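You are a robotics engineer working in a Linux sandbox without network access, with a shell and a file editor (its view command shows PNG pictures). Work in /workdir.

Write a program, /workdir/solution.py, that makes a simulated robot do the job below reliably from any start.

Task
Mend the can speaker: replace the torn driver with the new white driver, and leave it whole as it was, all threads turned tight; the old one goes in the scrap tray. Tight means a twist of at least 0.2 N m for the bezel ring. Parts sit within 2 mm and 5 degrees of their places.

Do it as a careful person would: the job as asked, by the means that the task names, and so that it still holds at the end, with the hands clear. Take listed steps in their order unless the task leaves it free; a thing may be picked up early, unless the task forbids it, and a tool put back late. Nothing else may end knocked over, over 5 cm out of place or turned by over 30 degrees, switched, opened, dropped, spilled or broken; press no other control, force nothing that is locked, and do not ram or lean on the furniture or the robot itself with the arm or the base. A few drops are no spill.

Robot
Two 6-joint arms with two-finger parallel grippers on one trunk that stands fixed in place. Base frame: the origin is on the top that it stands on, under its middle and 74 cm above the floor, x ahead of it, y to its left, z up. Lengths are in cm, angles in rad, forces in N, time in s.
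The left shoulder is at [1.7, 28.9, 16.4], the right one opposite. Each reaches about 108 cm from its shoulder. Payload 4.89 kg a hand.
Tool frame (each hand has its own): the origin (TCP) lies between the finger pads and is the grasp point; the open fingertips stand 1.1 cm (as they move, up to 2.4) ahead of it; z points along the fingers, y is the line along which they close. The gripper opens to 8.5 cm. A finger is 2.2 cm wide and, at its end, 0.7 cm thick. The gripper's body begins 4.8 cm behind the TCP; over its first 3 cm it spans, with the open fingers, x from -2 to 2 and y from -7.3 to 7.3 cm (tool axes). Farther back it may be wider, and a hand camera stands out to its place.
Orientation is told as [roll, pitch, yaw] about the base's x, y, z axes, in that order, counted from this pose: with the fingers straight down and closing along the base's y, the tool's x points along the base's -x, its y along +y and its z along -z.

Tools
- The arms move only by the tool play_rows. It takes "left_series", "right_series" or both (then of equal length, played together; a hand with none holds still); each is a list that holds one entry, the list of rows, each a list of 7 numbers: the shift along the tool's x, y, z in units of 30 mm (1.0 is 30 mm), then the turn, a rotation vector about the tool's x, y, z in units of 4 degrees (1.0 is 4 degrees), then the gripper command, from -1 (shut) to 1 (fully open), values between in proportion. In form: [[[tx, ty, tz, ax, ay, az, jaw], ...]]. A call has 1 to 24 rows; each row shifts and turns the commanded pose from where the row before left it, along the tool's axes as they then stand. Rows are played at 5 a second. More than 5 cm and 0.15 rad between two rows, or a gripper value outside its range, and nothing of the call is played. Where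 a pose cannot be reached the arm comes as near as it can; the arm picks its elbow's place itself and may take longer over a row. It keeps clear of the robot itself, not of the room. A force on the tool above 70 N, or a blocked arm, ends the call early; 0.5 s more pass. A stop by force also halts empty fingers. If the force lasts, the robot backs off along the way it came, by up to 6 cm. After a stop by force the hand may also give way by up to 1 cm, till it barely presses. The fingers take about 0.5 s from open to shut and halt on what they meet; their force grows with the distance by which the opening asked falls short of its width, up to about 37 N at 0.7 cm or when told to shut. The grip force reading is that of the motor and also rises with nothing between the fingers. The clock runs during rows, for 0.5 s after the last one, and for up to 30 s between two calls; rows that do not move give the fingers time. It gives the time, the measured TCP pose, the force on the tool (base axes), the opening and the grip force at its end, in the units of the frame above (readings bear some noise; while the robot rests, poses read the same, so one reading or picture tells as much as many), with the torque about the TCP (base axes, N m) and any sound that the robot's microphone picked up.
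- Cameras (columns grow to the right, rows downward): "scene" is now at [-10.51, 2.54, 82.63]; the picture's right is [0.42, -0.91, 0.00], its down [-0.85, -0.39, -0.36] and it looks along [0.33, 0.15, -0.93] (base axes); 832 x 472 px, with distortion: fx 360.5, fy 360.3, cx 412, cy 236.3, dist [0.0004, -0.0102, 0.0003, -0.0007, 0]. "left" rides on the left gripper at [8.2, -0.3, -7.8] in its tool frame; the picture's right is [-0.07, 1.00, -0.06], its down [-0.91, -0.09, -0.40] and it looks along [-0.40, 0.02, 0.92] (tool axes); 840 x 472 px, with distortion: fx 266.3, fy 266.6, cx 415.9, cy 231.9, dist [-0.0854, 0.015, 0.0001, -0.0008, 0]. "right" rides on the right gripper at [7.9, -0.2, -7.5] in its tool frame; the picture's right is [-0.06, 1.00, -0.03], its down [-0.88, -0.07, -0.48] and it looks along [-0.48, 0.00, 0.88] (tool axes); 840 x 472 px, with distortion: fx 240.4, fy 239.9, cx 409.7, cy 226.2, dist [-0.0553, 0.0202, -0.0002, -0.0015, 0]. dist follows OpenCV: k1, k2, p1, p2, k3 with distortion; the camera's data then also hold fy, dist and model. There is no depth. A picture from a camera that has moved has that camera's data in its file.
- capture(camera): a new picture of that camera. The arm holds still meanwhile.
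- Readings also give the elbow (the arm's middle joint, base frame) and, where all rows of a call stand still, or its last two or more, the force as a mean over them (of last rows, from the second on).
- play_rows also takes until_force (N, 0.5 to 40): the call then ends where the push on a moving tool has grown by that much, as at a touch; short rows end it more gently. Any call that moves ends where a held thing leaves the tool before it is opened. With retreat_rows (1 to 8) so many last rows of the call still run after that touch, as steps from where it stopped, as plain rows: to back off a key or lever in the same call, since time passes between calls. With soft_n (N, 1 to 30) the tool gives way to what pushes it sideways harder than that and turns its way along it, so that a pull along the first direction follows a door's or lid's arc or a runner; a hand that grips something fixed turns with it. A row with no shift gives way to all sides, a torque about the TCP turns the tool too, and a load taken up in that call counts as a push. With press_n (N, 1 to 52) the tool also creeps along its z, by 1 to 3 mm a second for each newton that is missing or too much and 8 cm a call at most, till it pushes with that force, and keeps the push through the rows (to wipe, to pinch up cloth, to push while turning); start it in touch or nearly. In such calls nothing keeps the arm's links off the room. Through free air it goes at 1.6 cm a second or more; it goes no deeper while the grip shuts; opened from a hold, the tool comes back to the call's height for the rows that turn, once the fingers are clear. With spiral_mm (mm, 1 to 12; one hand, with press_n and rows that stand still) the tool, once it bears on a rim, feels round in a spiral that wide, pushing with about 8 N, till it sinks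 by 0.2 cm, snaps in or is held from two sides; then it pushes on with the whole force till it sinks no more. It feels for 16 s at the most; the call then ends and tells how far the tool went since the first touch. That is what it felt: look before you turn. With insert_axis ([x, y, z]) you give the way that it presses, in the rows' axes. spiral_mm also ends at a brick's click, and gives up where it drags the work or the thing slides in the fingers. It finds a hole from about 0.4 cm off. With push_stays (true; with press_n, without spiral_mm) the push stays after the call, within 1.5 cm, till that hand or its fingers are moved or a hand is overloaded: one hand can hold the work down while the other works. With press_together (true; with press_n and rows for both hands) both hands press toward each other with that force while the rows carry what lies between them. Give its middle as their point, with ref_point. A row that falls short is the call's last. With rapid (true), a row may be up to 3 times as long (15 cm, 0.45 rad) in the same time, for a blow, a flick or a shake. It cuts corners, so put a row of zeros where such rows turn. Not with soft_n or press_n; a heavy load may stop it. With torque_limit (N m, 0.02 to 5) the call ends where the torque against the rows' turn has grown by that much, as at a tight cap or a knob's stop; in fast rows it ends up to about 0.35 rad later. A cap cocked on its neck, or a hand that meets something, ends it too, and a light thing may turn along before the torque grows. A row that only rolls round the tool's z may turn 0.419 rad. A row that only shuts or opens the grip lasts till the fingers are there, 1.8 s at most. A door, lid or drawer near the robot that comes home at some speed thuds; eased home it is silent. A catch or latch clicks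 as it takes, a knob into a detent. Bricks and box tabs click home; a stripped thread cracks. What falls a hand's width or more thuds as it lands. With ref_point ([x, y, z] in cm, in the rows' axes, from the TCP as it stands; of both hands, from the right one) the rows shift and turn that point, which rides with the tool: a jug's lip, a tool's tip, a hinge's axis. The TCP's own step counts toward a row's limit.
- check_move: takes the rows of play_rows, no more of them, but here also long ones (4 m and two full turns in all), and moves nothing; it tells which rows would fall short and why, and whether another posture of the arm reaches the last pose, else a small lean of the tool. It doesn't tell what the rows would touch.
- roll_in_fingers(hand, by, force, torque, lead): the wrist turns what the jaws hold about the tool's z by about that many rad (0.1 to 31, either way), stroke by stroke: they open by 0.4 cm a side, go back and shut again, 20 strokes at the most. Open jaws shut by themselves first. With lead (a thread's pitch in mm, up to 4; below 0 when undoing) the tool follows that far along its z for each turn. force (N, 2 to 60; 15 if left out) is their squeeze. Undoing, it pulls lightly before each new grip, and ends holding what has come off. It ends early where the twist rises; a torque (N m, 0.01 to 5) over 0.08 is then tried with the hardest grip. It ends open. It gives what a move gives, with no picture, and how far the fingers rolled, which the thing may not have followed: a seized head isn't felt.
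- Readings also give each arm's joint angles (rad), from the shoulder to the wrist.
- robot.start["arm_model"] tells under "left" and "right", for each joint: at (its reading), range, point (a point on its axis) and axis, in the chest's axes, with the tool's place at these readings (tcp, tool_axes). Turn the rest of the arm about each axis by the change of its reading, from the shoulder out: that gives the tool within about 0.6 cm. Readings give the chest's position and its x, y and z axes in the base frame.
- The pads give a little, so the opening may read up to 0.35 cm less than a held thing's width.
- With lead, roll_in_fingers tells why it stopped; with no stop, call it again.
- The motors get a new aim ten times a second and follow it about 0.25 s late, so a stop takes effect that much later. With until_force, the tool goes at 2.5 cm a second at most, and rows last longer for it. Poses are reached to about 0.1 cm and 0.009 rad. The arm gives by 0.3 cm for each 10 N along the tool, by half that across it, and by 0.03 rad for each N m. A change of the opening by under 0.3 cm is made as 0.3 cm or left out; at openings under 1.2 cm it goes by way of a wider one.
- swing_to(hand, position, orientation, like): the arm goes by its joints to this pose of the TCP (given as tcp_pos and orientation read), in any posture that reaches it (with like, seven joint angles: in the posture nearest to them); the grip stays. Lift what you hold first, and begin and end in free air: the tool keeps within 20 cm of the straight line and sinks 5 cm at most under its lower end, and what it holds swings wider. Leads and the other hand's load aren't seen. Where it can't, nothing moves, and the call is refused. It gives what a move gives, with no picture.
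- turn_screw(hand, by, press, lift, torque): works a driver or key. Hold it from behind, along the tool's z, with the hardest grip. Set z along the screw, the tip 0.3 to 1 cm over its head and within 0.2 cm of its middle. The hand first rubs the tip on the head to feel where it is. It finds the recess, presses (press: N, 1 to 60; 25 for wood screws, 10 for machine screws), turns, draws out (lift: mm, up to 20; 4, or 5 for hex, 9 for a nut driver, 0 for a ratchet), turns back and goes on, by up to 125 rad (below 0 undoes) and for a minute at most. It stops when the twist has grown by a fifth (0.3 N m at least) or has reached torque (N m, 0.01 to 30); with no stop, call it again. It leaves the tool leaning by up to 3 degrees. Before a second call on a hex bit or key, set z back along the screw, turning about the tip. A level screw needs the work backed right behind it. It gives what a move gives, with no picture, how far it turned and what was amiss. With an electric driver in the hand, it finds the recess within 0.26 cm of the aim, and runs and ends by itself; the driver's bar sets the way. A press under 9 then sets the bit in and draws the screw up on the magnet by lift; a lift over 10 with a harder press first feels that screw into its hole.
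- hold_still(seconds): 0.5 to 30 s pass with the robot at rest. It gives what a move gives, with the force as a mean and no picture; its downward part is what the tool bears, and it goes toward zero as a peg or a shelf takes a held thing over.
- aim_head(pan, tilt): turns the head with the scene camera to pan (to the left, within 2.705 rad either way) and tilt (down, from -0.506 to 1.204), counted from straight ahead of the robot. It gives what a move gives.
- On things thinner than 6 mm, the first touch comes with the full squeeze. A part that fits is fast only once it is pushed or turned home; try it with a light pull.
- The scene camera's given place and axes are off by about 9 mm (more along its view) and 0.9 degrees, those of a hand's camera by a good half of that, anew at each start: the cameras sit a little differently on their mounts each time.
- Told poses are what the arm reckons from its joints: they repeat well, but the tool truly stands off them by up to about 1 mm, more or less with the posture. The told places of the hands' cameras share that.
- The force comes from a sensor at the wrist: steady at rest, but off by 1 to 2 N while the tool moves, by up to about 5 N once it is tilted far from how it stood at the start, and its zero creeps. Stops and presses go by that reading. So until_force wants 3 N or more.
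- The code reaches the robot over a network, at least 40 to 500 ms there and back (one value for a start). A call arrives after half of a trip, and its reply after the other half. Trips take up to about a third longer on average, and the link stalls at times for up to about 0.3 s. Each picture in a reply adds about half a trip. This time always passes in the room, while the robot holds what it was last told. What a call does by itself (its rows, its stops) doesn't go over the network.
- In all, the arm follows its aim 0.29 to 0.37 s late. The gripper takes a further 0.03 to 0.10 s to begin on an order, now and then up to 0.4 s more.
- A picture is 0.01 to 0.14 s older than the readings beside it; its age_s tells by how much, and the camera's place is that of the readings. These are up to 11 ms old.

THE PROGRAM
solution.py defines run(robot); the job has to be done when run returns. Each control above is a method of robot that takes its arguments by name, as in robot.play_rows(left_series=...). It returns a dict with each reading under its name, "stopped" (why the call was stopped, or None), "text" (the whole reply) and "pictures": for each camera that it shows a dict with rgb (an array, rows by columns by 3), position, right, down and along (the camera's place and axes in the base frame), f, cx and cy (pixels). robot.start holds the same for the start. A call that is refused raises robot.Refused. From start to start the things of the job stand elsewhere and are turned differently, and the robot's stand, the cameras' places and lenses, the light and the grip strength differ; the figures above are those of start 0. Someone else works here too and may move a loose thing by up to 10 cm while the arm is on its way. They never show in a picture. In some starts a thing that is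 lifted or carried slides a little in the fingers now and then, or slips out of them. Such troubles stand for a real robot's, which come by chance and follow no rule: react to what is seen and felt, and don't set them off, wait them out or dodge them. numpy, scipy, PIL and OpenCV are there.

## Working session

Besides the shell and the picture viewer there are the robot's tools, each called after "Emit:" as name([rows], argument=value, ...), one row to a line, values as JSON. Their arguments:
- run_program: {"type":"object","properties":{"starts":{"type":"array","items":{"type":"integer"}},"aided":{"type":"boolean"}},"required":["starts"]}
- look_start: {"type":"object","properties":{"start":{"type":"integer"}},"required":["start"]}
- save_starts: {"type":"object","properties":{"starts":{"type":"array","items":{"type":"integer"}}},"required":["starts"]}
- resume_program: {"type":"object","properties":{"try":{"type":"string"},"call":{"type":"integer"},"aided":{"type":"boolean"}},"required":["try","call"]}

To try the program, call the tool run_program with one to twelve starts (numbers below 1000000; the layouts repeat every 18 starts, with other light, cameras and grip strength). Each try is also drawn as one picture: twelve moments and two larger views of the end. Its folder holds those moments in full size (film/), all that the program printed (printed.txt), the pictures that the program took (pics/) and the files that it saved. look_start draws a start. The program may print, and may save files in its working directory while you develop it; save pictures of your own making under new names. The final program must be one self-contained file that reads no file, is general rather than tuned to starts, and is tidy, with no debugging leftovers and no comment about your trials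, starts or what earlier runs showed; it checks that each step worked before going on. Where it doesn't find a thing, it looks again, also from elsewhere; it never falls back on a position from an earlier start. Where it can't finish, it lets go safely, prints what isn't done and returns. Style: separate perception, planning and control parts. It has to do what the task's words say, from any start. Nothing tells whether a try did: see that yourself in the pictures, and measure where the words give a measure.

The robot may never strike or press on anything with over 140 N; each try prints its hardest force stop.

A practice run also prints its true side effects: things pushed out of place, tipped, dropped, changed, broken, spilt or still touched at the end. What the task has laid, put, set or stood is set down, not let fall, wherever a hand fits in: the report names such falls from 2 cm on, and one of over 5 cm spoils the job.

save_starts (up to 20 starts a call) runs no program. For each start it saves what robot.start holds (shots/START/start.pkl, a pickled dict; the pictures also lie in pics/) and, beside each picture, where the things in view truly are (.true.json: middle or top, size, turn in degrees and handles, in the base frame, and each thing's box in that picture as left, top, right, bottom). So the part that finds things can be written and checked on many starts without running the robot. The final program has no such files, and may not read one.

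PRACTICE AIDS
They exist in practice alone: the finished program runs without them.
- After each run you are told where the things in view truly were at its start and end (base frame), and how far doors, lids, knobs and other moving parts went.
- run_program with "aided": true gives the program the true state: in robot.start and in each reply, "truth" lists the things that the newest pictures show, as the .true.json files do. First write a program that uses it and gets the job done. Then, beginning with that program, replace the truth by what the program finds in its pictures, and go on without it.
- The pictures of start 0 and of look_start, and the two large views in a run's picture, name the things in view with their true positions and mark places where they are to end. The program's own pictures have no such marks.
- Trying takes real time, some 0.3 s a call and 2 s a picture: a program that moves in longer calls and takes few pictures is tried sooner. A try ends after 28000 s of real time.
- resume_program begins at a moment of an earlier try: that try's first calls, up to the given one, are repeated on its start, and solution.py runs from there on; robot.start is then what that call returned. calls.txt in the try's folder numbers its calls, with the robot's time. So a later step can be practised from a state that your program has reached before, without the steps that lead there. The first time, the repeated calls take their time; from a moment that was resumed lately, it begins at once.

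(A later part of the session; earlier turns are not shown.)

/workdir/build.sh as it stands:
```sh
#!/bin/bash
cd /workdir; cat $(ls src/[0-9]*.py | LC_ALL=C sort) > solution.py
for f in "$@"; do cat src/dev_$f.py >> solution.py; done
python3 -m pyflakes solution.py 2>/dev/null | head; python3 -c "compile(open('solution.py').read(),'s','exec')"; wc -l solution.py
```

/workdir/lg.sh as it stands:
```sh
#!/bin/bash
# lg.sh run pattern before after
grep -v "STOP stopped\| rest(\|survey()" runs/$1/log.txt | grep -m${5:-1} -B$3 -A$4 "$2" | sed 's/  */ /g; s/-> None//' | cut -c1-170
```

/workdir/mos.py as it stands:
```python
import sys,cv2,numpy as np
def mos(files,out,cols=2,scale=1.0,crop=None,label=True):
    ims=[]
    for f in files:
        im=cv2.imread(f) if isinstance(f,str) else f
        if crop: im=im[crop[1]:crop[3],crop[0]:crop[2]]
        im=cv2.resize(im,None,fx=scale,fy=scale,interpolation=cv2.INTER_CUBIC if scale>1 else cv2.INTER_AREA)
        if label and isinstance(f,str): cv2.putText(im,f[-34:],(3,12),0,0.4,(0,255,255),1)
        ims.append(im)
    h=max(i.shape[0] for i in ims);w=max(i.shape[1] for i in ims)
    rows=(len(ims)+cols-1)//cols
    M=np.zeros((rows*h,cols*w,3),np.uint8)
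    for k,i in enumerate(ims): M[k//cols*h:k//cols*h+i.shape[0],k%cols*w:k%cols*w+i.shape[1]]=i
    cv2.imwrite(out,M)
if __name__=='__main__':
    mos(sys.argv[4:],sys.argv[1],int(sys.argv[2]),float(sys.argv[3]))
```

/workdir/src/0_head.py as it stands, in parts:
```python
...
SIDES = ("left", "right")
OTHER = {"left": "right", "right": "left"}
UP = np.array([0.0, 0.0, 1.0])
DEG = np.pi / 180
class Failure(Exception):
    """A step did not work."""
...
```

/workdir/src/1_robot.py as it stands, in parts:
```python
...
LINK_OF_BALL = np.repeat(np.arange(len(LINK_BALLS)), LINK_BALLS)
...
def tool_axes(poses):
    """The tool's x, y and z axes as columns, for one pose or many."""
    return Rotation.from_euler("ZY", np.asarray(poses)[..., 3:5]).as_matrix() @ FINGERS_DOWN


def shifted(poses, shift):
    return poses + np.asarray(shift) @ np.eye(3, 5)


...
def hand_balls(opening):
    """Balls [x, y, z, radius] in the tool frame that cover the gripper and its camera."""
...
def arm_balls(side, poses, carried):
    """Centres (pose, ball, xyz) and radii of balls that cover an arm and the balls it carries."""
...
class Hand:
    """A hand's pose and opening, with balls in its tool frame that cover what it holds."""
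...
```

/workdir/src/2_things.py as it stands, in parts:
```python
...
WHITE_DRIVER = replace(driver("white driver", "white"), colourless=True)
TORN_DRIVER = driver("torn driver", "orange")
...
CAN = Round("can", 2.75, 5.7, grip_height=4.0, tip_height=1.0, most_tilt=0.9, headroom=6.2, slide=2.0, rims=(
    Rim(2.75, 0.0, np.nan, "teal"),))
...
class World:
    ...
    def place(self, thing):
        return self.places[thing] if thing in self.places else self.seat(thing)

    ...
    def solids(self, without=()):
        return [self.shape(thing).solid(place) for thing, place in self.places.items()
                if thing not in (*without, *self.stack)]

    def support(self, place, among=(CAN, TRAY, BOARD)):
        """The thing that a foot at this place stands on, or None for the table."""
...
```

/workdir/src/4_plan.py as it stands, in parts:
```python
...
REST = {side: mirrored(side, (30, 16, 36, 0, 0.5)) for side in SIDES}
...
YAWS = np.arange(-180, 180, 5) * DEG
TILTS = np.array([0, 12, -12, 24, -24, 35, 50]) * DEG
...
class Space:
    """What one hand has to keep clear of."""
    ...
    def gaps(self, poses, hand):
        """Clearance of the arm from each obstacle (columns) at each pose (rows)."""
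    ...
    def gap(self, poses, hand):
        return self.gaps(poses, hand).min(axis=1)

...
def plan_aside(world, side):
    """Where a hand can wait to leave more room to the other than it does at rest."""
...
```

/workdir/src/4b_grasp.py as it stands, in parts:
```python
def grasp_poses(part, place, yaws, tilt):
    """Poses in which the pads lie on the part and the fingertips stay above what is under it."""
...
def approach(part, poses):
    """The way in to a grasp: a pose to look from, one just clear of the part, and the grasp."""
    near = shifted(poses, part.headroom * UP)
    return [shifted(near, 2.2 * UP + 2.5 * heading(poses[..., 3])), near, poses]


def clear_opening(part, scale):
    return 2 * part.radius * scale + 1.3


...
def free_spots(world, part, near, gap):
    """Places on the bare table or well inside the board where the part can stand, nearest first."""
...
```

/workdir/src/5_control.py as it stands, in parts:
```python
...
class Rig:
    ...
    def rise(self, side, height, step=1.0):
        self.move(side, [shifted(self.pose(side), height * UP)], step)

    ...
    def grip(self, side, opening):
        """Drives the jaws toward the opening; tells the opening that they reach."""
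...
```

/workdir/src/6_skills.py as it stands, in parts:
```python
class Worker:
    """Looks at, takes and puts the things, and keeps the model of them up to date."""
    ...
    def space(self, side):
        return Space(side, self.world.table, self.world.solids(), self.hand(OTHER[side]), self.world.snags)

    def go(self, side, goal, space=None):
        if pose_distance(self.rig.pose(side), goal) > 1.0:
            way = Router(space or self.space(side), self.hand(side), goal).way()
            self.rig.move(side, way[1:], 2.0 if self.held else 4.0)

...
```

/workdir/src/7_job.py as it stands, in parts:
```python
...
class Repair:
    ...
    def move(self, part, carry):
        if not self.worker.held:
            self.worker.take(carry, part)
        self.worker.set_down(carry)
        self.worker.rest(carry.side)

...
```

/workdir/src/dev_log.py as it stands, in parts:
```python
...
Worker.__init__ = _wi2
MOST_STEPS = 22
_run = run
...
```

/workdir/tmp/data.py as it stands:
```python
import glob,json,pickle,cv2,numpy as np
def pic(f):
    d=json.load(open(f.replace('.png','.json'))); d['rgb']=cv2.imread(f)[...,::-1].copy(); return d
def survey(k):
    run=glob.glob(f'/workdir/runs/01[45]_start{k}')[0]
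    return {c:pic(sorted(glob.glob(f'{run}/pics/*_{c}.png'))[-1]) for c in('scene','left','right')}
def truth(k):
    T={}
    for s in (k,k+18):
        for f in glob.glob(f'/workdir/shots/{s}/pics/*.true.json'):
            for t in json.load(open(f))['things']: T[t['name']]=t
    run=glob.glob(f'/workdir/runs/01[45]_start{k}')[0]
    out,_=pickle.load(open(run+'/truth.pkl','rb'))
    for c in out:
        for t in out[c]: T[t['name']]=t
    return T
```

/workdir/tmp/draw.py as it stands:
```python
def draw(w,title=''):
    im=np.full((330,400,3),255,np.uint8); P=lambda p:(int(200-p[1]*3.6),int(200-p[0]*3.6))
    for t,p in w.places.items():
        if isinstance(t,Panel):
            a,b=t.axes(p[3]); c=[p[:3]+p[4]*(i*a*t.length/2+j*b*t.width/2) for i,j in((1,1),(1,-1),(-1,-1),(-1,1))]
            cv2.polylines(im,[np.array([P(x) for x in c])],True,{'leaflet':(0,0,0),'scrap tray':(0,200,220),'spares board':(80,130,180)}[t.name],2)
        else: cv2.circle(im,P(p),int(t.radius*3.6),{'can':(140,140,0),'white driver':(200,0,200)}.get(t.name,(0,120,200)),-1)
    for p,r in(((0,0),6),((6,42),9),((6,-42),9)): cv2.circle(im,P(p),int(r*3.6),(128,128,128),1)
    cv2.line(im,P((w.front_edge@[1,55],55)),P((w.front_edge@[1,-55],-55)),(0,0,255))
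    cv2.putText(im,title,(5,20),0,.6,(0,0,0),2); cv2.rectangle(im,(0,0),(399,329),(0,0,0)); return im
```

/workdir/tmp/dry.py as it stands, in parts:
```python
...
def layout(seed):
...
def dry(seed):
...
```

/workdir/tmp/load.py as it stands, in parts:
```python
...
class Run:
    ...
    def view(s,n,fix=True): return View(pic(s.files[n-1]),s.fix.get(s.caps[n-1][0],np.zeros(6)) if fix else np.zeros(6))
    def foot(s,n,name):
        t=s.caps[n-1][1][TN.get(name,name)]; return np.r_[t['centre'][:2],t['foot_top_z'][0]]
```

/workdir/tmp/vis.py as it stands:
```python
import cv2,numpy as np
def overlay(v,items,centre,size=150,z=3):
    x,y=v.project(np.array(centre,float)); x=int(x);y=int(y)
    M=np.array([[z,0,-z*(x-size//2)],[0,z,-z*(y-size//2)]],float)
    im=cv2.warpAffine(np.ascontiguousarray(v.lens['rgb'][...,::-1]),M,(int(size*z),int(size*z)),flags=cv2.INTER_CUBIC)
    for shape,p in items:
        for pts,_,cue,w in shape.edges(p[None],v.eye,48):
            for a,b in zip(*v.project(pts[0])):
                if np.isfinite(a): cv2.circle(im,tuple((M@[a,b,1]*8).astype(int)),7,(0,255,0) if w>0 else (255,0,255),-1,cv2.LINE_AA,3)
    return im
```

```bash
cd /workdir && cat > tmp/t7.py <<'EOF'
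__name__='x'; exec(open('tmp/dry.py').read())
ks=(1022,1062,1036,1066,1048,1077)
mos([draw(layout(k),str(k)) for k in ks],'tmp/lay.png',3)
def why(w,part,place,tilts=TILTS):
  for side in SIDES:
    for idle in (REST[OTHER[side]],plan_aside(w,OTHER[side])):
      wo=[w.support(place),part]
      names=[t.name for t in w.places if t not in wo+w.stack]+['mast%d'%i for i in range(5)]+['room','other','table','self','snag']
      sp=Space(side,w.table-.6,w.solids(without=wo),Hand(idle),[]); out=[]
      for tilt in tilts:
        st=approach(part,grasp_poses(part,place,YAWS,tilt))
        G=np.array([sp.gaps(p,Hand(REST[side],clear_opening(part,w.scale))) for p in st])
        g=G.min(axis=0); i=np.argmax(g.min(axis=1)); o=np.argsort(g[i])[:2]
        out.append((g[i].min(),'t%d y%d '%(round(tilt/DEG),round(YAWS[i]/DEG))+' '.join('%s %.1f@%d'%(names[j],g[i,j],G[:,i,j].argmin()) for j in o)))
      print('  ',side,idle[2],' | '.join(s for _,s in sorted(out)[::-1][:3]))
for k in (1036,1066,1048):
    w=layout(k); print(k,w.places[WHITE_DRIVER]); why(w,WHITE_DRIVER,w.places[WHITE_DRIVER],np.array([0,12,-12,24,-24,35,-35,50,-50])*DEG)
for k in (1022,1062,1077):
    w=layout(k); print(k,w.places[CAN]); why(w,CAN,w.places[CAN])
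EOF
python3 tmp/t7.py; cp tmp/t7.py tmp/why.py
```

```text
1036 [  1.88 -27.73   0.     0.     1.1 ]
   left 36.0 t50 y-180 leaflet -inf@0 scrap tray -inf@0 | t35 y-180 leaflet -inf@0 scrap tray -inf@0 | t24 y-180 leaflet -inf@0 scrap tray -inf@0
   left 60.0 t50 y-180 leaflet -inf@0 scrap tray -inf@0 | t35 y-180 leaflet -inf@0 scrap tray -inf@0 | t24 y-180 leaflet -inf@0 scrap tray -inf@0
   right 36.0 t50 y125 table 2.5@2 self 2.7@1 | t-50 y-70 mast3 0.9@1 room 1.1@0 | t35 y90 room -4.2@1 self 0.6@2
   right 70.0 t50 y125 table 2.5@2 self 2.7@1 | t-50 y-70 mast3 0.9@1 room 1.1@0 | t35 y90 room -4.2@1 self 0.6@2
1066 [  3.77 -24.1    0.9    0.     1.08]
   left 36.0 t50 y-180 leaflet -inf@0 scrap tray -inf@0 | t35 y-180 leaflet -inf@0 scrap tray -inf@0 | t24 y-180 leaflet -inf@0 scrap tray -inf@0
   left 60.0 t50 y-180 leaflet -inf@0 scrap tray -inf@0 | t35 y-180 leaflet -inf@0 scrap tray -inf@0 | t24 y-180 leaflet -inf@0 scrap tray -inf@0
   right 36.0 t50 y50 table 3.3@2 self 3.6@1 | t-50 y-55 mast3 1.3@1 room 2.2@0 | t35 y85 room -0.4@1 table 3.5@2
   right 70.0 t50 y50 table 3.3@2 self 3.6@1 | t-50 y-55 mast3 1.3@1 room 2.2@0 | t35 y85 room -0.4@1 table 3.5@2
1048 [ -0.12 -21.49   0.     0.     0.98]
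   left 36.0 t50 y-180 leaflet -inf@0 scrap tray -inf@0 | t35 y-180 leaflet -inf@0 scrap tray -inf@0 | t24 y-180 leaflet -inf@0 scrap tray -inf@0
   left 60.0 t50 y-180 leaflet -inf@0 scrap tray -inf@0 | t35 y-180 leaflet -inf@0 scrap tray -inf@0 | t24 y-180 leaflet -inf@0 scrap tray -inf@0
   right 36.0 t35 y125 leaflet 1.6@2 mast3 1.7@0 | t50 y25 spares board 0.7@2 self 0.7@1 | t-50 y-20 room -1.1@0 leaflet -1.0@2
   right 70.0 t35 y125 leaflet 1.6@2 mast3 1.7@0 | t50 y25 spares board 0.7@2 self 0.7@1 | t-50 y-20 room -1.1@0 leaflet -1.0@2
1022 [13.21  1.78  0.    0.    1.13]
   left 36.0 t24 y5 table 4.2@2 mast2 4.2@1 | t35 y5 table 4.1@2 mast2 4.3@1 | t50 y5 table 4.0@2 mast2 4.4@1
   left 70.0 t24 y5 table 4.2@2 mast2 4.2@1 | t35 y5 table 4.1@2 mast2 4.3@1 | t50 y5 table 4.0@2 mast2 4.4@1
   right 36.0 t50 y-55 leaflet -1.8@2 mast2 0.5@1 | t35 y5 leaflet -2.3@0 other 1.9@0 | t24 y-55 leaflet -2.4@0 mast2 -0.1@2
   right 60.0 t50 y-55 leaflet -1.8@2 mast2 0.5@1 | t35 y5 leaflet -2.3@0 table 4.1@2 | t24 y-55 leaflet -2.4@0 mast2 -0.1@2
1062 [10.91  4.47  0.    0.    0.99]
   left 36.0 t50 y45 scrap tray 3.3@2 table 3.4@2 | t35 y25 scrap tray 3.2@2 mast2 3.3@1 | t24 y20 mast2 2.9@1 room 3.2@0
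   left 70.0 t50 y45 scrap tray 3.3@2 table 3.4@2 | t35 y25 scrap tray 3.2@2 mast2 3.3@1 | t24 y20 mast2 2.9@1 room 3.2@0
   right 36.0 t50 y-45 mast2 -0.9@1 leaflet -0.8@2 | t35 y-45 leaflet -1.8@2 mast2 -1.0@1 | t24 y35 leaflet -1.9@0 other 2.3@0
   right 60.0 t50 y-45 mast2 -0.9@1 leaflet -0.8@2 | t35 y-45 leaflet -1.8@2 mast2 -1.0@1 | t24 y35 leaflet -1.9@0 scrap tray 3.2@2
1077 [13.1   2.07  0.    0.    0.97]
   left 36.0 t24 y0 table 3.5@2 mast2 3.7@1 | t35 y20 table 3.4@2 mast2 3.5@1 | t12 y-10 mast2 2.8@2 table 3.6@2
   left 60.0 t24 y0 table 3.5@2 mast2 3.7@1 | t35 y20 table 3.4@2 mast2 3.5@1 | t12 y-10 mast2 2.8@2 table 3.6@2
   right 36.0 t12 y-10 mast2 2.8@2 table 3.6@2 | t24 y5 leaflet 2.7@2 other 2.7@0 | t-12 y-170 mast2 2.4@0 leaflet 3.2@2
   right 60.0 t24 y25 mast2 3.2@1 leaflet 3.3@2 | t12 y-10 mast2 2.8@2 table 3.6@2 | t-12 y-170 mast2 2.4@0 leaflet 3.2@2
```

View /workdir/tmp/lay.png

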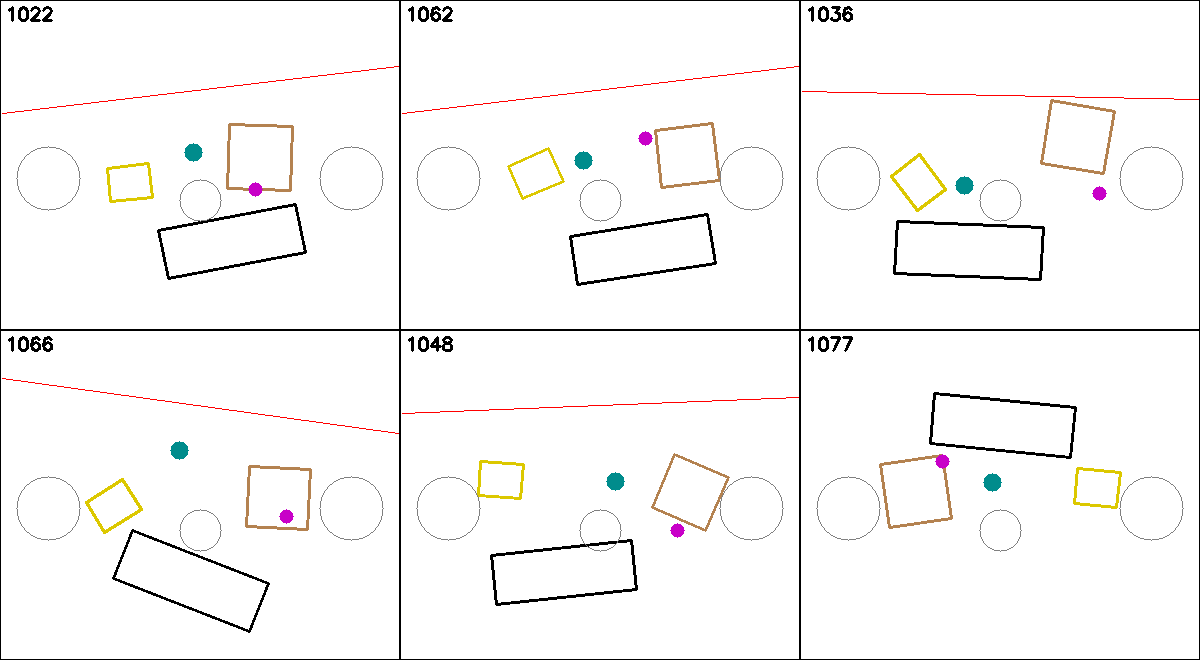

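```bash
cd /workdir && grep -c centre_on_holes src/3_see.py && cat > src/dev_fault.py <<'EOF'

# ---------------- development: topple a driver to practise the recovery ----------------
_take0 = Worker.take
_done = set()
def _take1(s, carry, part):
    _take0(s, carry, part)
    R = np.random.default_rng(int(abs(s.world.table) * 1e6) + len(_done))
    if part in FAULTY(s) and part not in _done:
        _done.add(part)
        spots = free_spots(s.world, part, (s.world.place(CAN) + s.held.place + carry.target) / 3, 3.0)[:12]
        for _ in range(200):
            spot = spots[R.integers(len(spots))]
            pose = np.r_[spot[:3] + 2.9 * UP, R.uniform(-2, 2), carry.tilt + R.choice([-1, 1]) * 58 * DEG]
            pose = shifted(pose, -1.9 * tool_axes(pose)[:, 2])
            if s.space(carry.side).gap([pose, shifted(pose, 4 * UP)], Hand(pose, 6.0)).min() > 0.8: break
        s.go(carry.side, shifted(pose, 3 * UP)); s.rig.move(carry.side, [pose], 1.0)
        s.rig.grip(carry.side, 6.2); s.rig.rise(carry.side, 4.0)
        raise Failure('practice topple of the ' + part.name)
Worker.take = _take1
FAULTY = lambda s: (TORN_DRIVER, WHITE_DRIVER)[int(abs(s.world.table) * 1e6) % 2:]
EOF
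sed -i 's/^MOST_STEPS = 22/MOST_STEPS = 8/' src/dev_log.py; ./build.sh log fault; sed -i 's/^MOST_STEPS = 8/MOST_STEPS = 22/' src/dev_log.py
```

```text
2
1787 solution.py
```

Emit:
run_program(starts=[141,142,144,146,147,148], aided=true)

```text
start 141: the program ran to its end; ended at 353 s after 171 calls; force stops 0; side effects: none; picture: runs/037_start141/film.png
truly, at the start (base frame, cm): can speaker middle [8.6, -12.6, 2.1], turned -146.0 degrees; white driver middle [15.1, -0.5, 0.5], turned 114.0 degrees; domed grille middle [8.6, -12.6, 6.0], turned -146.0 degrees; bezel ring middle [8.6, -12.6, 5.5], turned 23.0 degrees; scrap top [14.3, -27.6, -0.4], turned -51.0 degrees; leaflet middle [36.4, -3.8, 11.8], turned -96.0 degrees
truly, at the end (base frame, cm): can speaker middle [19.0, 10.1, 2.1], turned -147.0 degrees; white driver middle [15.1, -0.5, 0.5], turned 114.0 degrees; domed grille middle [28.4, 27.4, -0.1], turned -136.0 degrees; bezel ring middle [12.9, 18.1, 1.4], turned 81.0 degrees; torn driver middle [19.0, 10.1, 4.4], turned -147.0 degrees; scrap top [14.3, -27.6, -0.4], turned -51.0 degrees; leaflet middle [36.4, -3.8, 11.8], turned -96.0 degrees; scrap tray middle [14.3, -27.6, 0.2], turned -51.0 degrees; spares board middle [9.8, 21.8, -0.3], turned -69.0 degrees
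Trouble: the right hand was held up (it fell short)
Trouble: the right hand was held up (it fell short)
Trouble: the right hand was held up (it fell short)
Trouble: the right hand was held up (it fell short)
Trouble: the right hand was held up (it fell short)
Not done: the torn driver is not in the tray; the white driver is not in the can; the speaker is not closed tight; the speaker is not back at its place

start 142: the program ran to its end; ended at 412 s after 245 calls; force stops 0; side effects: none; picture: runs/037_start142/film.png
truly, at the start (base frame, cm): can speaker middle [13.9, -3.5, 2.9], turned 48.0 degrees; white driver middle [2.3, -15.1, 1.1], turned 127.0 degrees; domed grille middle [13.9, -3.5, 7.3], turned 48.0 degrees; bezel ring middle [13.9, -3.5, 6.6], turned 48.0 degrees; scrap top [15.3, 17.8, 0.1], turned 90.0 degrees
truly, at the end (base frame, cm): can speaker middle [14.8, -6.2, 2.9], turned 48.0 degrees; white driver middle [-3.1, -17.8, 1.1], turned 84.0 degrees; domed grille middle [15.0, 2.0, 0.4], turned 67.0 degrees; bezel ring middle [24.8, -6.1, 1.1], turned 62.0 degrees; torn driver middle [15.3, 17.6, 1.5], turned 49.0 degrees; scrap top [15.3, 17.8, 0.1], turned 90.0 degrees; scrap tray middle [15.3, 17.8, 0.7], turned 90.0 degrees; spares board middle [12.4, -22.6, 0.2], turned 83.0 degrees
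Trouble: the left hand was held up (stopped in row 7 (left hand): the held thing left the tool; the commanded pose is now the measured one)
Trouble: the white driver is nowhere to be seen
Trouble: the white driver is nowhere to be seen
Not done: the white driver is not in the can; the speaker is not closed tight; the speaker is not back at its place

start 144: the program ran to its end; ended at 461 s after 244 calls; force stops 0; side effects: none; picture: runs/037_start144/film.png
truly, at the start (base frame, cm): can speaker middle [12.6, -0.5, 2.9], turned 111.0 degrees; white driver middle [3.9, -26.5, 2.2], turned 177.0 degrees; domed grille middle [12.6, -0.5, 6.9], turned 111.0 degrees; bezel ring middle [12.6, -0.5, 6.3], turned 111.0 degrees; scrap top [4.7, 19.8, 0.4], turned 97.0 degrees; full-range driver middle [27.0, -42.6, 1.3], turned 61.0 degrees
truly, at the end (base frame, cm): can speaker middle [17.0, 0.0, 2.9], turned 121.0 degrees; white driver middle [3.9, -26.5, 2.2], turned 177.0 degrees; domed grille middle [17.0, 8.0, 0.7], turned 121.0 degrees; bezel ring middle [23.3, -9.7, 1.2], turned -45.0 degrees; torn driver middle [22.5, 14.0, 1.7], turned 76.0 degrees; scrap top [4.7, 19.8, 0.4], turned 97.0 degrees; spares board middle [11.6, -22.9, 0.4], turned 78.0 degrees; full-range driver middle [27.0, -42.6, 1.3], turned 61.0 degrees; scrap tray middle [4.7, 19.8, 0.9], turned 97.0 degrees
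Trouble: practice topple of the torn driver
Trouble: the right hand did not get hold of the torn driver
Not done: the torn driver is not in the tray; the white driver is not in the can; the speaker is not closed tight; the speaker is not back at its place

start 146: the program ran to its end; ended at 391 s after 241 calls; force stops 0; side effects: none; picture: runs/037_start146/film.png
truly, at the start (base frame, cm): can speaker middle [17.2, 3.0, 2.4], turned -117.0 degrees; white driver middle [18.1, 15.2, 0.9], turned -115.0 degrees; domed grille middle [17.2, 3.0, 6.3], turned -117.0 degrees; bezel ring middle [17.2, 3.0, 5.7], turned -117.0 degrees; scrap top [12.9, -10.4, 0.0], turned -67.0 degrees; leaflet middle [44.2, 11.0, 11.9], turned -88.0 degrees
truly, at the end (base frame, cm): can speaker middle [17.2, 3.0, 2.4], turned -118.0 degrees; white driver middle [15.0, 13.9, 1.3], turned -113.0 degrees; domed grille middle [23.0, 7.9, 0.3], turned -118.0 degrees; bezel ring middle [23.1, -4.1, 0.8], turned 58.0 degrees; torn driver middle [24.9, -12.1, 1.3], turned -40.0 degrees; scrap top [12.9, -10.4, 0.0], turned -67.0 degrees; leaflet middle [44.2, 11.0, 11.9], turned -88.0 degrees; scrap tray middle [12.9, -10.4, 0.6], turned -67.0 degrees; spares board middle [23.3, 36.8, 0.1], turned -126.0 degrees
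Trouble: practice topple of the torn driver
Trouble: practice topple of the white driver
Trouble: the white driver is nowhere to be seen
Not done: the white driver is not in the can; the speaker is not closed tight

start 147: the program ran to its end; ended at 363 s after 201 calls; force stops 0; side effects: none; picture: runs/037_start147/film.png
truly, at the start (base frame, cm): can speaker middle [20.5, 15.4, 2.9], turned -71.0 degrees; white driver middle [24.1, 4.0, 1.2], turned -98.0 degrees; domed grille middle [20.5, 15.4, 7.1], turned -71.0 degrees; bezel ring middle [20.5, 15.4, 6.5], turned 83.0 degrees; scrap top [15.7, -9.9, 0.2], turned -78.0 degrees; leaflet middle [46.2, 6.1, 12.7], turned -95.0 degrees; scrap tray middle [15.7, -9.9, 0.8], turned -78.0 degrees
truly, at the end (base frame, cm): can speaker middle [21.0, 11.9, 2.9], turned -71.0 degrees; white driver middle [23.4, 3.4, 1.2], turned -100.0 degrees; domed grille middle [13.0, 12.1, 0.6], turned -70.0 degrees; bezel ring middle [29.0, 8.0, 1.1], turned 123.0 degrees; torn driver middle [9.2, 2.1, 1.6], turned -100.0 degrees; scrap top [15.7, -9.9, 0.2], turned -78.0 degrees; leaflet middle [46.2, 6.1, 12.7], turned -95.0 degrees; scrap tray middle [15.7, -9.9, 0.8], turned -78.0 degrees; spares board middle [22.4, 29.9, 0.4], turned -81.0 degrees
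Trouble: practice topple of the torn driver
Trouble: the torn driver is not where it was
Not done: the torn driver is not in the tray; the white driver is not in the can; the speaker is not closed tight; the speaker is not back at its place

start 148: the program ran to its end; ended at 397 s after 208 calls; force stops 0; side effects: none; picture: runs/037_start148/film.png
truly, at the start (base frame, cm): can speaker middle [10.4, 9.7, 2.4], turned 50.0 degrees; white driver middle [13.6, -22.5, 1.7], turned -104.0 degrees; domed grille middle [10.4, 9.7, 6.4], turned 50.0 degrees; bezel ring middle [10.4, 9.7, 5.8], turned 98.0 degrees; scrap top [3.9, 21.9, -0.1], turned 42.0 degrees
truly, at the end (base frame, cm): can speaker middle [19.0, 10.1, 2.4], turned 51.0 degrees; white driver middle [14.7, -5.9, 1.2], turned -118.0 degrees; domed grille middle [10.9, 10.0, 0.2], turned 51.0 degrees; bezel ring middle [19.0, 2.0, 0.7], turned 97.0 degrees; torn driver middle [4.0, 21.8, 1.2], turned 51.0 degrees; scrap top [3.9, 21.9, -0.1], turned 42.0 degrees; spares board middle [10.2, -19.0, -0.1], turned 83.0 degrees; full-range driver middle [22.1, -40.0, 0.8], turned 115.0 degrees; scrap tray middle [3.9, 21.9, 0.4], turned 42.0 degrees
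Trouble: practice topple of the white driver
Trouble: the white driver is not where it was
Not done: the white driver is not in the can; the speaker is not closed tight; the speaker is not back at its place
```

```bash
cd /workdir && ./lg.sh 037_start141 SHORT 5 16 | cut -c1-260; grep "SHORT" runs/037_start141/log.txt | cut -c1-300; echo; ./lg.sh 037_start142 FAIL 9 14; grep -h "truth.*driver.*tilt [1-9]" runs/037_*/log.txt
```

```text
 302.7 #149 sight(grille)
 302.7 #149 look can pic 33 moved [0.07 0.1 0. ] err [0. 0.12 0.13] score 0.90
 311.6 #155 shut_on(right grille)  w 4.72 [19.05 10.19 7.76 -1.83 -0. ] [-0.4 0.2 0.2]
 313.2 #156 set_down(Carry(right t0 -105>-105 [25. 20. -0.57]))
 313.2 #156 go(left [30. 16. 36. 0. 0.5])  
 316.3 #157 SHORT right row 11 (row 11: the arm would meet the other arm; short by 1.3 cm and 0.052 rad)
 316.3 #157 FAIL go(right [25.05 19.97 5.07 -1.83 -0. ]) the right hand was held up (it fell short)
 316.3 #157 recover()
 316.3 #157 note_loss()
 316.3 #157 -> False 
 316.3 #157 put_aside(grille)
 316.3 #157 planned(grille [] [[11. 8. -0.57 0. 0.98] [11. 6. -0.57 0. 0.98] [ 9. 8. -0.57 0. 0.98]]) -> Carry(right t0 -105>-105 [25. 20. -0.57]) 
 316.3 #157 move(grille Carry(right t0 -105>-105 [25. 20. -0.57]))
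 316.3 #157 set_down(Carry(right t0 -105>-105 [25. 20. -0.57]))
 316.3 #157 go(left [30. 16. 36. 0. 0.5])  
 317.5 #158 SHORT right row 1 (row 1: the arm would meet the other arm; short by 1.8 cm and 0.052 rad)
 317.5 #158 FAIL go(right [25.05 19.97 5.07 -1.83 -0. ]) the right hand was held up (it fell short)
 317.5 #158 recover()
 317.5 #158 note_loss()
 317.5 #158 -> False 
 317.5 #158 put_aside(grille)
 317.5 #158 planned(grille [] [[11. 8. -0.57 0. 0.98] [11. 6. -0.57 0. 0.98] [ 9. 8. -0.57 0. 0.98]]) -> Carry(right t0 -105>-105 [25. 20. -0.57]) 
 316.3 #157      SHORT right row 11 (row 11: the arm would meet the other arm; short by 1.3 cm and 0.052 rad)
 317.5 #158       SHORT right row 1 (row 1: the arm would meet the other arm; short by 1.8 cm and 0.052 rad)
 318.6 #159       SHORT right row 1 (row 1: the arm would meet the other arm; short by 1.8 cm and 0.052 rad)
 319.8 #160       SHORT right row 1 (row 1: the arm would meet the other arm; short by 1.8 cm and 0.052 rad)
 321.0 #161       SHORT right row 1 (row 1: the arm would meet the other arm; short by 1.8 cm and 0.052 rad)

 337.5 #192 fit(white driver)
 337.5 #192 planned(white driver [[14.8 -6.27 3.96 0. 1.11]] [[ 7. -10. -0.37 0. 1.11] [23. 2. -0.37 0. 1.11] [ 15. -18. 0.53 0. 1.11]]) -> Carry(left* t12 -15>-15 [14.8 
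 337.5 #192 take(Carry(left* t12 -15>-15 [14.8 -6.27 3.96]) white driver)
 342.2 #193 go(right [ 7. -5. 60. 1.2 0. ])  
 342.2 #193 reach_for(left white driver -0.26 0.21)
 346.6 #195 go(left [ 5.37 -15.84 9.51 -0.26 0.21])  
 346.6 #196 sight(white driver)
 346.6 #196 look white driver pic 39 moved [-0.22 0.02 0. ] err [ 0.08 0.02 -0.07] score 0.98
 352.1 #199 shut_on(left white driver)  w 4.80 [ 2.75 -15.18 3.94 -0.26 0.21] [ 0.4 -0.9 0.1]
 355.4 #201 FAIL go(left [ 14.42 -21.08 7.08 -0.65 1.22]) the left hand was held up (stopped in row 7 (left hand): the held thing left the tool; the commanded pose is now
 355.4 #201 recover()
 355.4 #201 note_loss()
 355.4 #201 -> True 
 355.4 #201 withdraw()
 355.4 #201 back_off(left)
 360.0 #203 go(left [30. 16. 36. 0. 0.5])  
 361.4 #204 back_off(right)
 364.2 #205 go(right [ 30. -16. 36. -0. 0.5])  
 364.2 #206 truth white driver [-3.1, -17.8, 1.1] yaw 84.0 tilt 180
 364.2 #207 found white driver pic 40 None err 
 364.2 #207 note_places([. .] [scrap tray spares board can]) -> [white driver] 
 367.7 #208 go(left [24. 4. 30. -0.6 0.4])  
 367.7 #209 found white driver pic 42 None err 
 367.7 #209 note_places([.] [white driver]) -> [white driver] 
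 364.2 #206      truth white driver [-3.1, -17.8, 1.1] yaw 84.0 tilt 180
 413.8 #211      truth torn driver [22.5, 14.0, 1.7] yaw 76.0 tilt 63
 317.1 #187      truth torn driver [24.9, -12.1, 1.3] yaw -40.0 tilt 63
 369.7 #222      truth white driver [15.0, 13.9, 1.3] yaw -113.0 tilt 63
 337.7 #180      truth torn driver [9.2, 2.1, 1.6] yaw -100.0 tilt 63
 387.2 #201      truth white driver [14.7, -5.9, 1.2] yaw -118.0 tilt 63
```

```bash
cd /workdir && sed -n '155,160p' runs/037_start141/calls.txt | cut -c1-420; tail -12 runs/037_start141/log.txt | cut -c1-150; cat > tmp/t7.py <<'EOF'
exec(open('tmp/load.py').read())
def parts(side,pose,opose,op=4.7):
    a,ra=arm_balls(side,np.array([pose]),hand_balls(op)); b,rb=arm_balls(OTHER[side],np.array([opose]),hand_balls(8.5))
    L=np.r_[LINK_OF_BALL,np.full(len(ra)-len(LINK_OF_BALL),8)]
    D=np.linalg.norm(a[0][:,None]-b[0],axis=-1)-ra[:,None]-rb
    return sorted((round(float(D[L==i][:,L==j].min()),1),i,j) for i in range(9) for j in range(9))[:5]
print(parts('right',[25.05,19.97,5.07,-1.83,0],REST['left']))
print(parts('right',[19.05,10.19,11.16,-1.83,0],REST['left']))
for z in (5,8,11): print(parts('right',[28.4,27.4,z,-1.65,0],REST['left']))
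EOF
python3 tmp/t7.py
```

```text
155 311.6 s play_rows
156 313.2 s play_rows
157 316.3 s play_rows
158 317.5 s play_rows
159 318.6 s play_rows
160 319.8 s play_rows
 321.0 #161   note_loss()
 321.0 #161    -> False 
 344.4 #166   touch(right 17.34) -> -inf F[-0.2  0.2 -0.3] M[-0.01 -0.05  0.02]
 344.4 #166   let_go()
 348.1 #169   withdraw()
 348.1 #169    back_off(right)
 351.9 #170    go(right [ 30.  -16.   36.   -0.    0.5]) -> None 
 353.1 #171    back_off(left)
 353.1 #171    go(left [30.  16.  36.   0.   0.5]) -> None 
 353.1 #171   undone()
 353.1 #171    -> [the torn driver is not in the tray the white driver is not in the can the speaker is not closed tight] 
 353.1 #171  END [('can speaker', [19.0, 10.1, 2.1], -147.0, 0), ('white driver', [15.1, -0.5, 0.5], 114.0, 0), ('domed grille', [19.0, 10.2, 6.0], -1
[(1.1, 7, 8), (2.3, 5, 8), (2.9, 4, 8), (3.2, 6, 8), (10.4, 8, 2)]
[(5.2, 7, 8), (5.9, 6, 8), (9.9, 5, 8), (10.9, 4, 8), (11.0, 8, 8)]
[(-1.1, 4, 8), (1.6, 5, 8), (2.1, 6, 8), (2.6, 7, 8), (10.6, 4, 7)]
[(-2.2, 4, 8), (-0.8, 5, 8), (-0.3, 6, 8), (1.4, 7, 8), (8.3, 4, 7)]
[(-3.9, 4, 8), (-2.1, 5, 8), (-1.7, 6, 8), (0.6, 7, 8), (5.7, 4, 7)]
```

```bash
cd /workdir && for s in 144 146 147 148; do grep -A200 "FAIL.*practice" runs/037_start$s/log.txt | grep "found.*\[\|look.*driver\|shut_on" | sed "s/  */ /g; s/^/$s/" | cut -c1-140; done; cat > tmp/t7.py <<'EOF'
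exec(open('tmp/load.py').read())
ims=[]
for s in (144,146,147,148):
    r=Run('037_start%d'%s)
    for name in ('torn driver','white driver'):
        ns=[i+1 for i,c in enumerate(r.caps) if name in c[1] and c[1][name]['tilt']>30]
        if not ns: continue
        print(s,name,ns,r.caps[ns[0]-1][1][name])
        for n in ns[:9]: ims.append(overlay(r.view(n),[],np.r_[r.foot(n,name)[:2],1.6],80,3))
mos(ims,'tmp/a.png',8)
EOF
python3 tmp/t7.py
```

```text
144 413.8 #212 found bezel ring pic 37 [23.46 -9.66 -0.13 0. 1.02] err [ 0.16 0.04 -0.13]
144 445.1 #234 look torn driver pic 45 moved [ 0.13 -0.27 -2.41] err [ -5.07 -13.97 3.14] score 0.76
144 451.3 #237 FAIL shut_on(right torn driver) the right hand did not get hold of the torn driver
146 317.1 #188 found brass driver pic 36 [ 25.3 -11.3 -0.37 0. 0.98] err [ 10.8 -64.5 0.03]
146 343.6 #209 look white driver pic 44 moved [-0.14 0.06 0. ] err [-0.04 -0.04 0.03] score 0.98
146 349.1 #212 shut_on(right white driver) -> None w 4.23 [18.05 15.16 3.74 0. 0. ] [-0.2 0. 0.9]
147 351.8 #192 found torn driver pic 42 [21.5 8.83 -0.07 0. 1.06] err [12.3 6.73 1.33]
147 357.6 #196 look torn driver pic 43 moved None err score 0.10
148 387.2 #202 found white driver pic 40 [15.78 -6.35 -0.5 0. 1.01] err [ 1.08 -0.45 1.2 ]
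148 391.9 #205 look white driver pic 42 moved None err score -0.09
144 torn driver [37, 38, 39, 40, 41, 42, 43, 44, 45, 46, 47] {'name': 'torn driver', 'centre': [22.5, 14.0, 1.7], 'size': [4.4, 4.4, 2.6], 'yaw': 76.0, 'tilt': 63, 'foot_top_z': [-1.7, 5.1]}
146 torn driver [36, 37, 38, 39, 40, 41, 42, 43, 44, 45, 46, 47, 48, 49, 50, 51, 52] {'name': 'torn driver', 'centre': [24.9, -12.1, 1.3], 'size': [4.3, 4.3, 2.5], 'yaw': -40.0, 'tilt': 63, 'foot_top_z': [-1.9, 4.5]}
146 white driver [45, 46, 47, 48, 49, 50, 51, 52] {'name': 'white driver', 'centre': [15.0, 13.9, 1.3], 'size': [4.3, 4.3, 2.5], 'yaw': -113.0, 'tilt': 63, 'foot_top_z': [-1.8, 4.4]}
147 torn driver [37, 38, 39, 40, 41, 42, 43, 44, 45] {'name': 'torn driver', 'centre': [9.2, 2.1, 1.6], 'size': [4.6, 4.6, 2.7], 'yaw': -100.0, 'tilt': 63, 'foot_top_z': [-1.4, 4.7]}
148 white driver [40, 41, 42] {'name': 'white driver', 'centre': [14.7, -5.9, 1.2], 'size': [4.4, 4.4, 2.6], 'yaw': -118.0, 'tilt': 63, 'foot_top_z': [-1.7, 4.1]}
```

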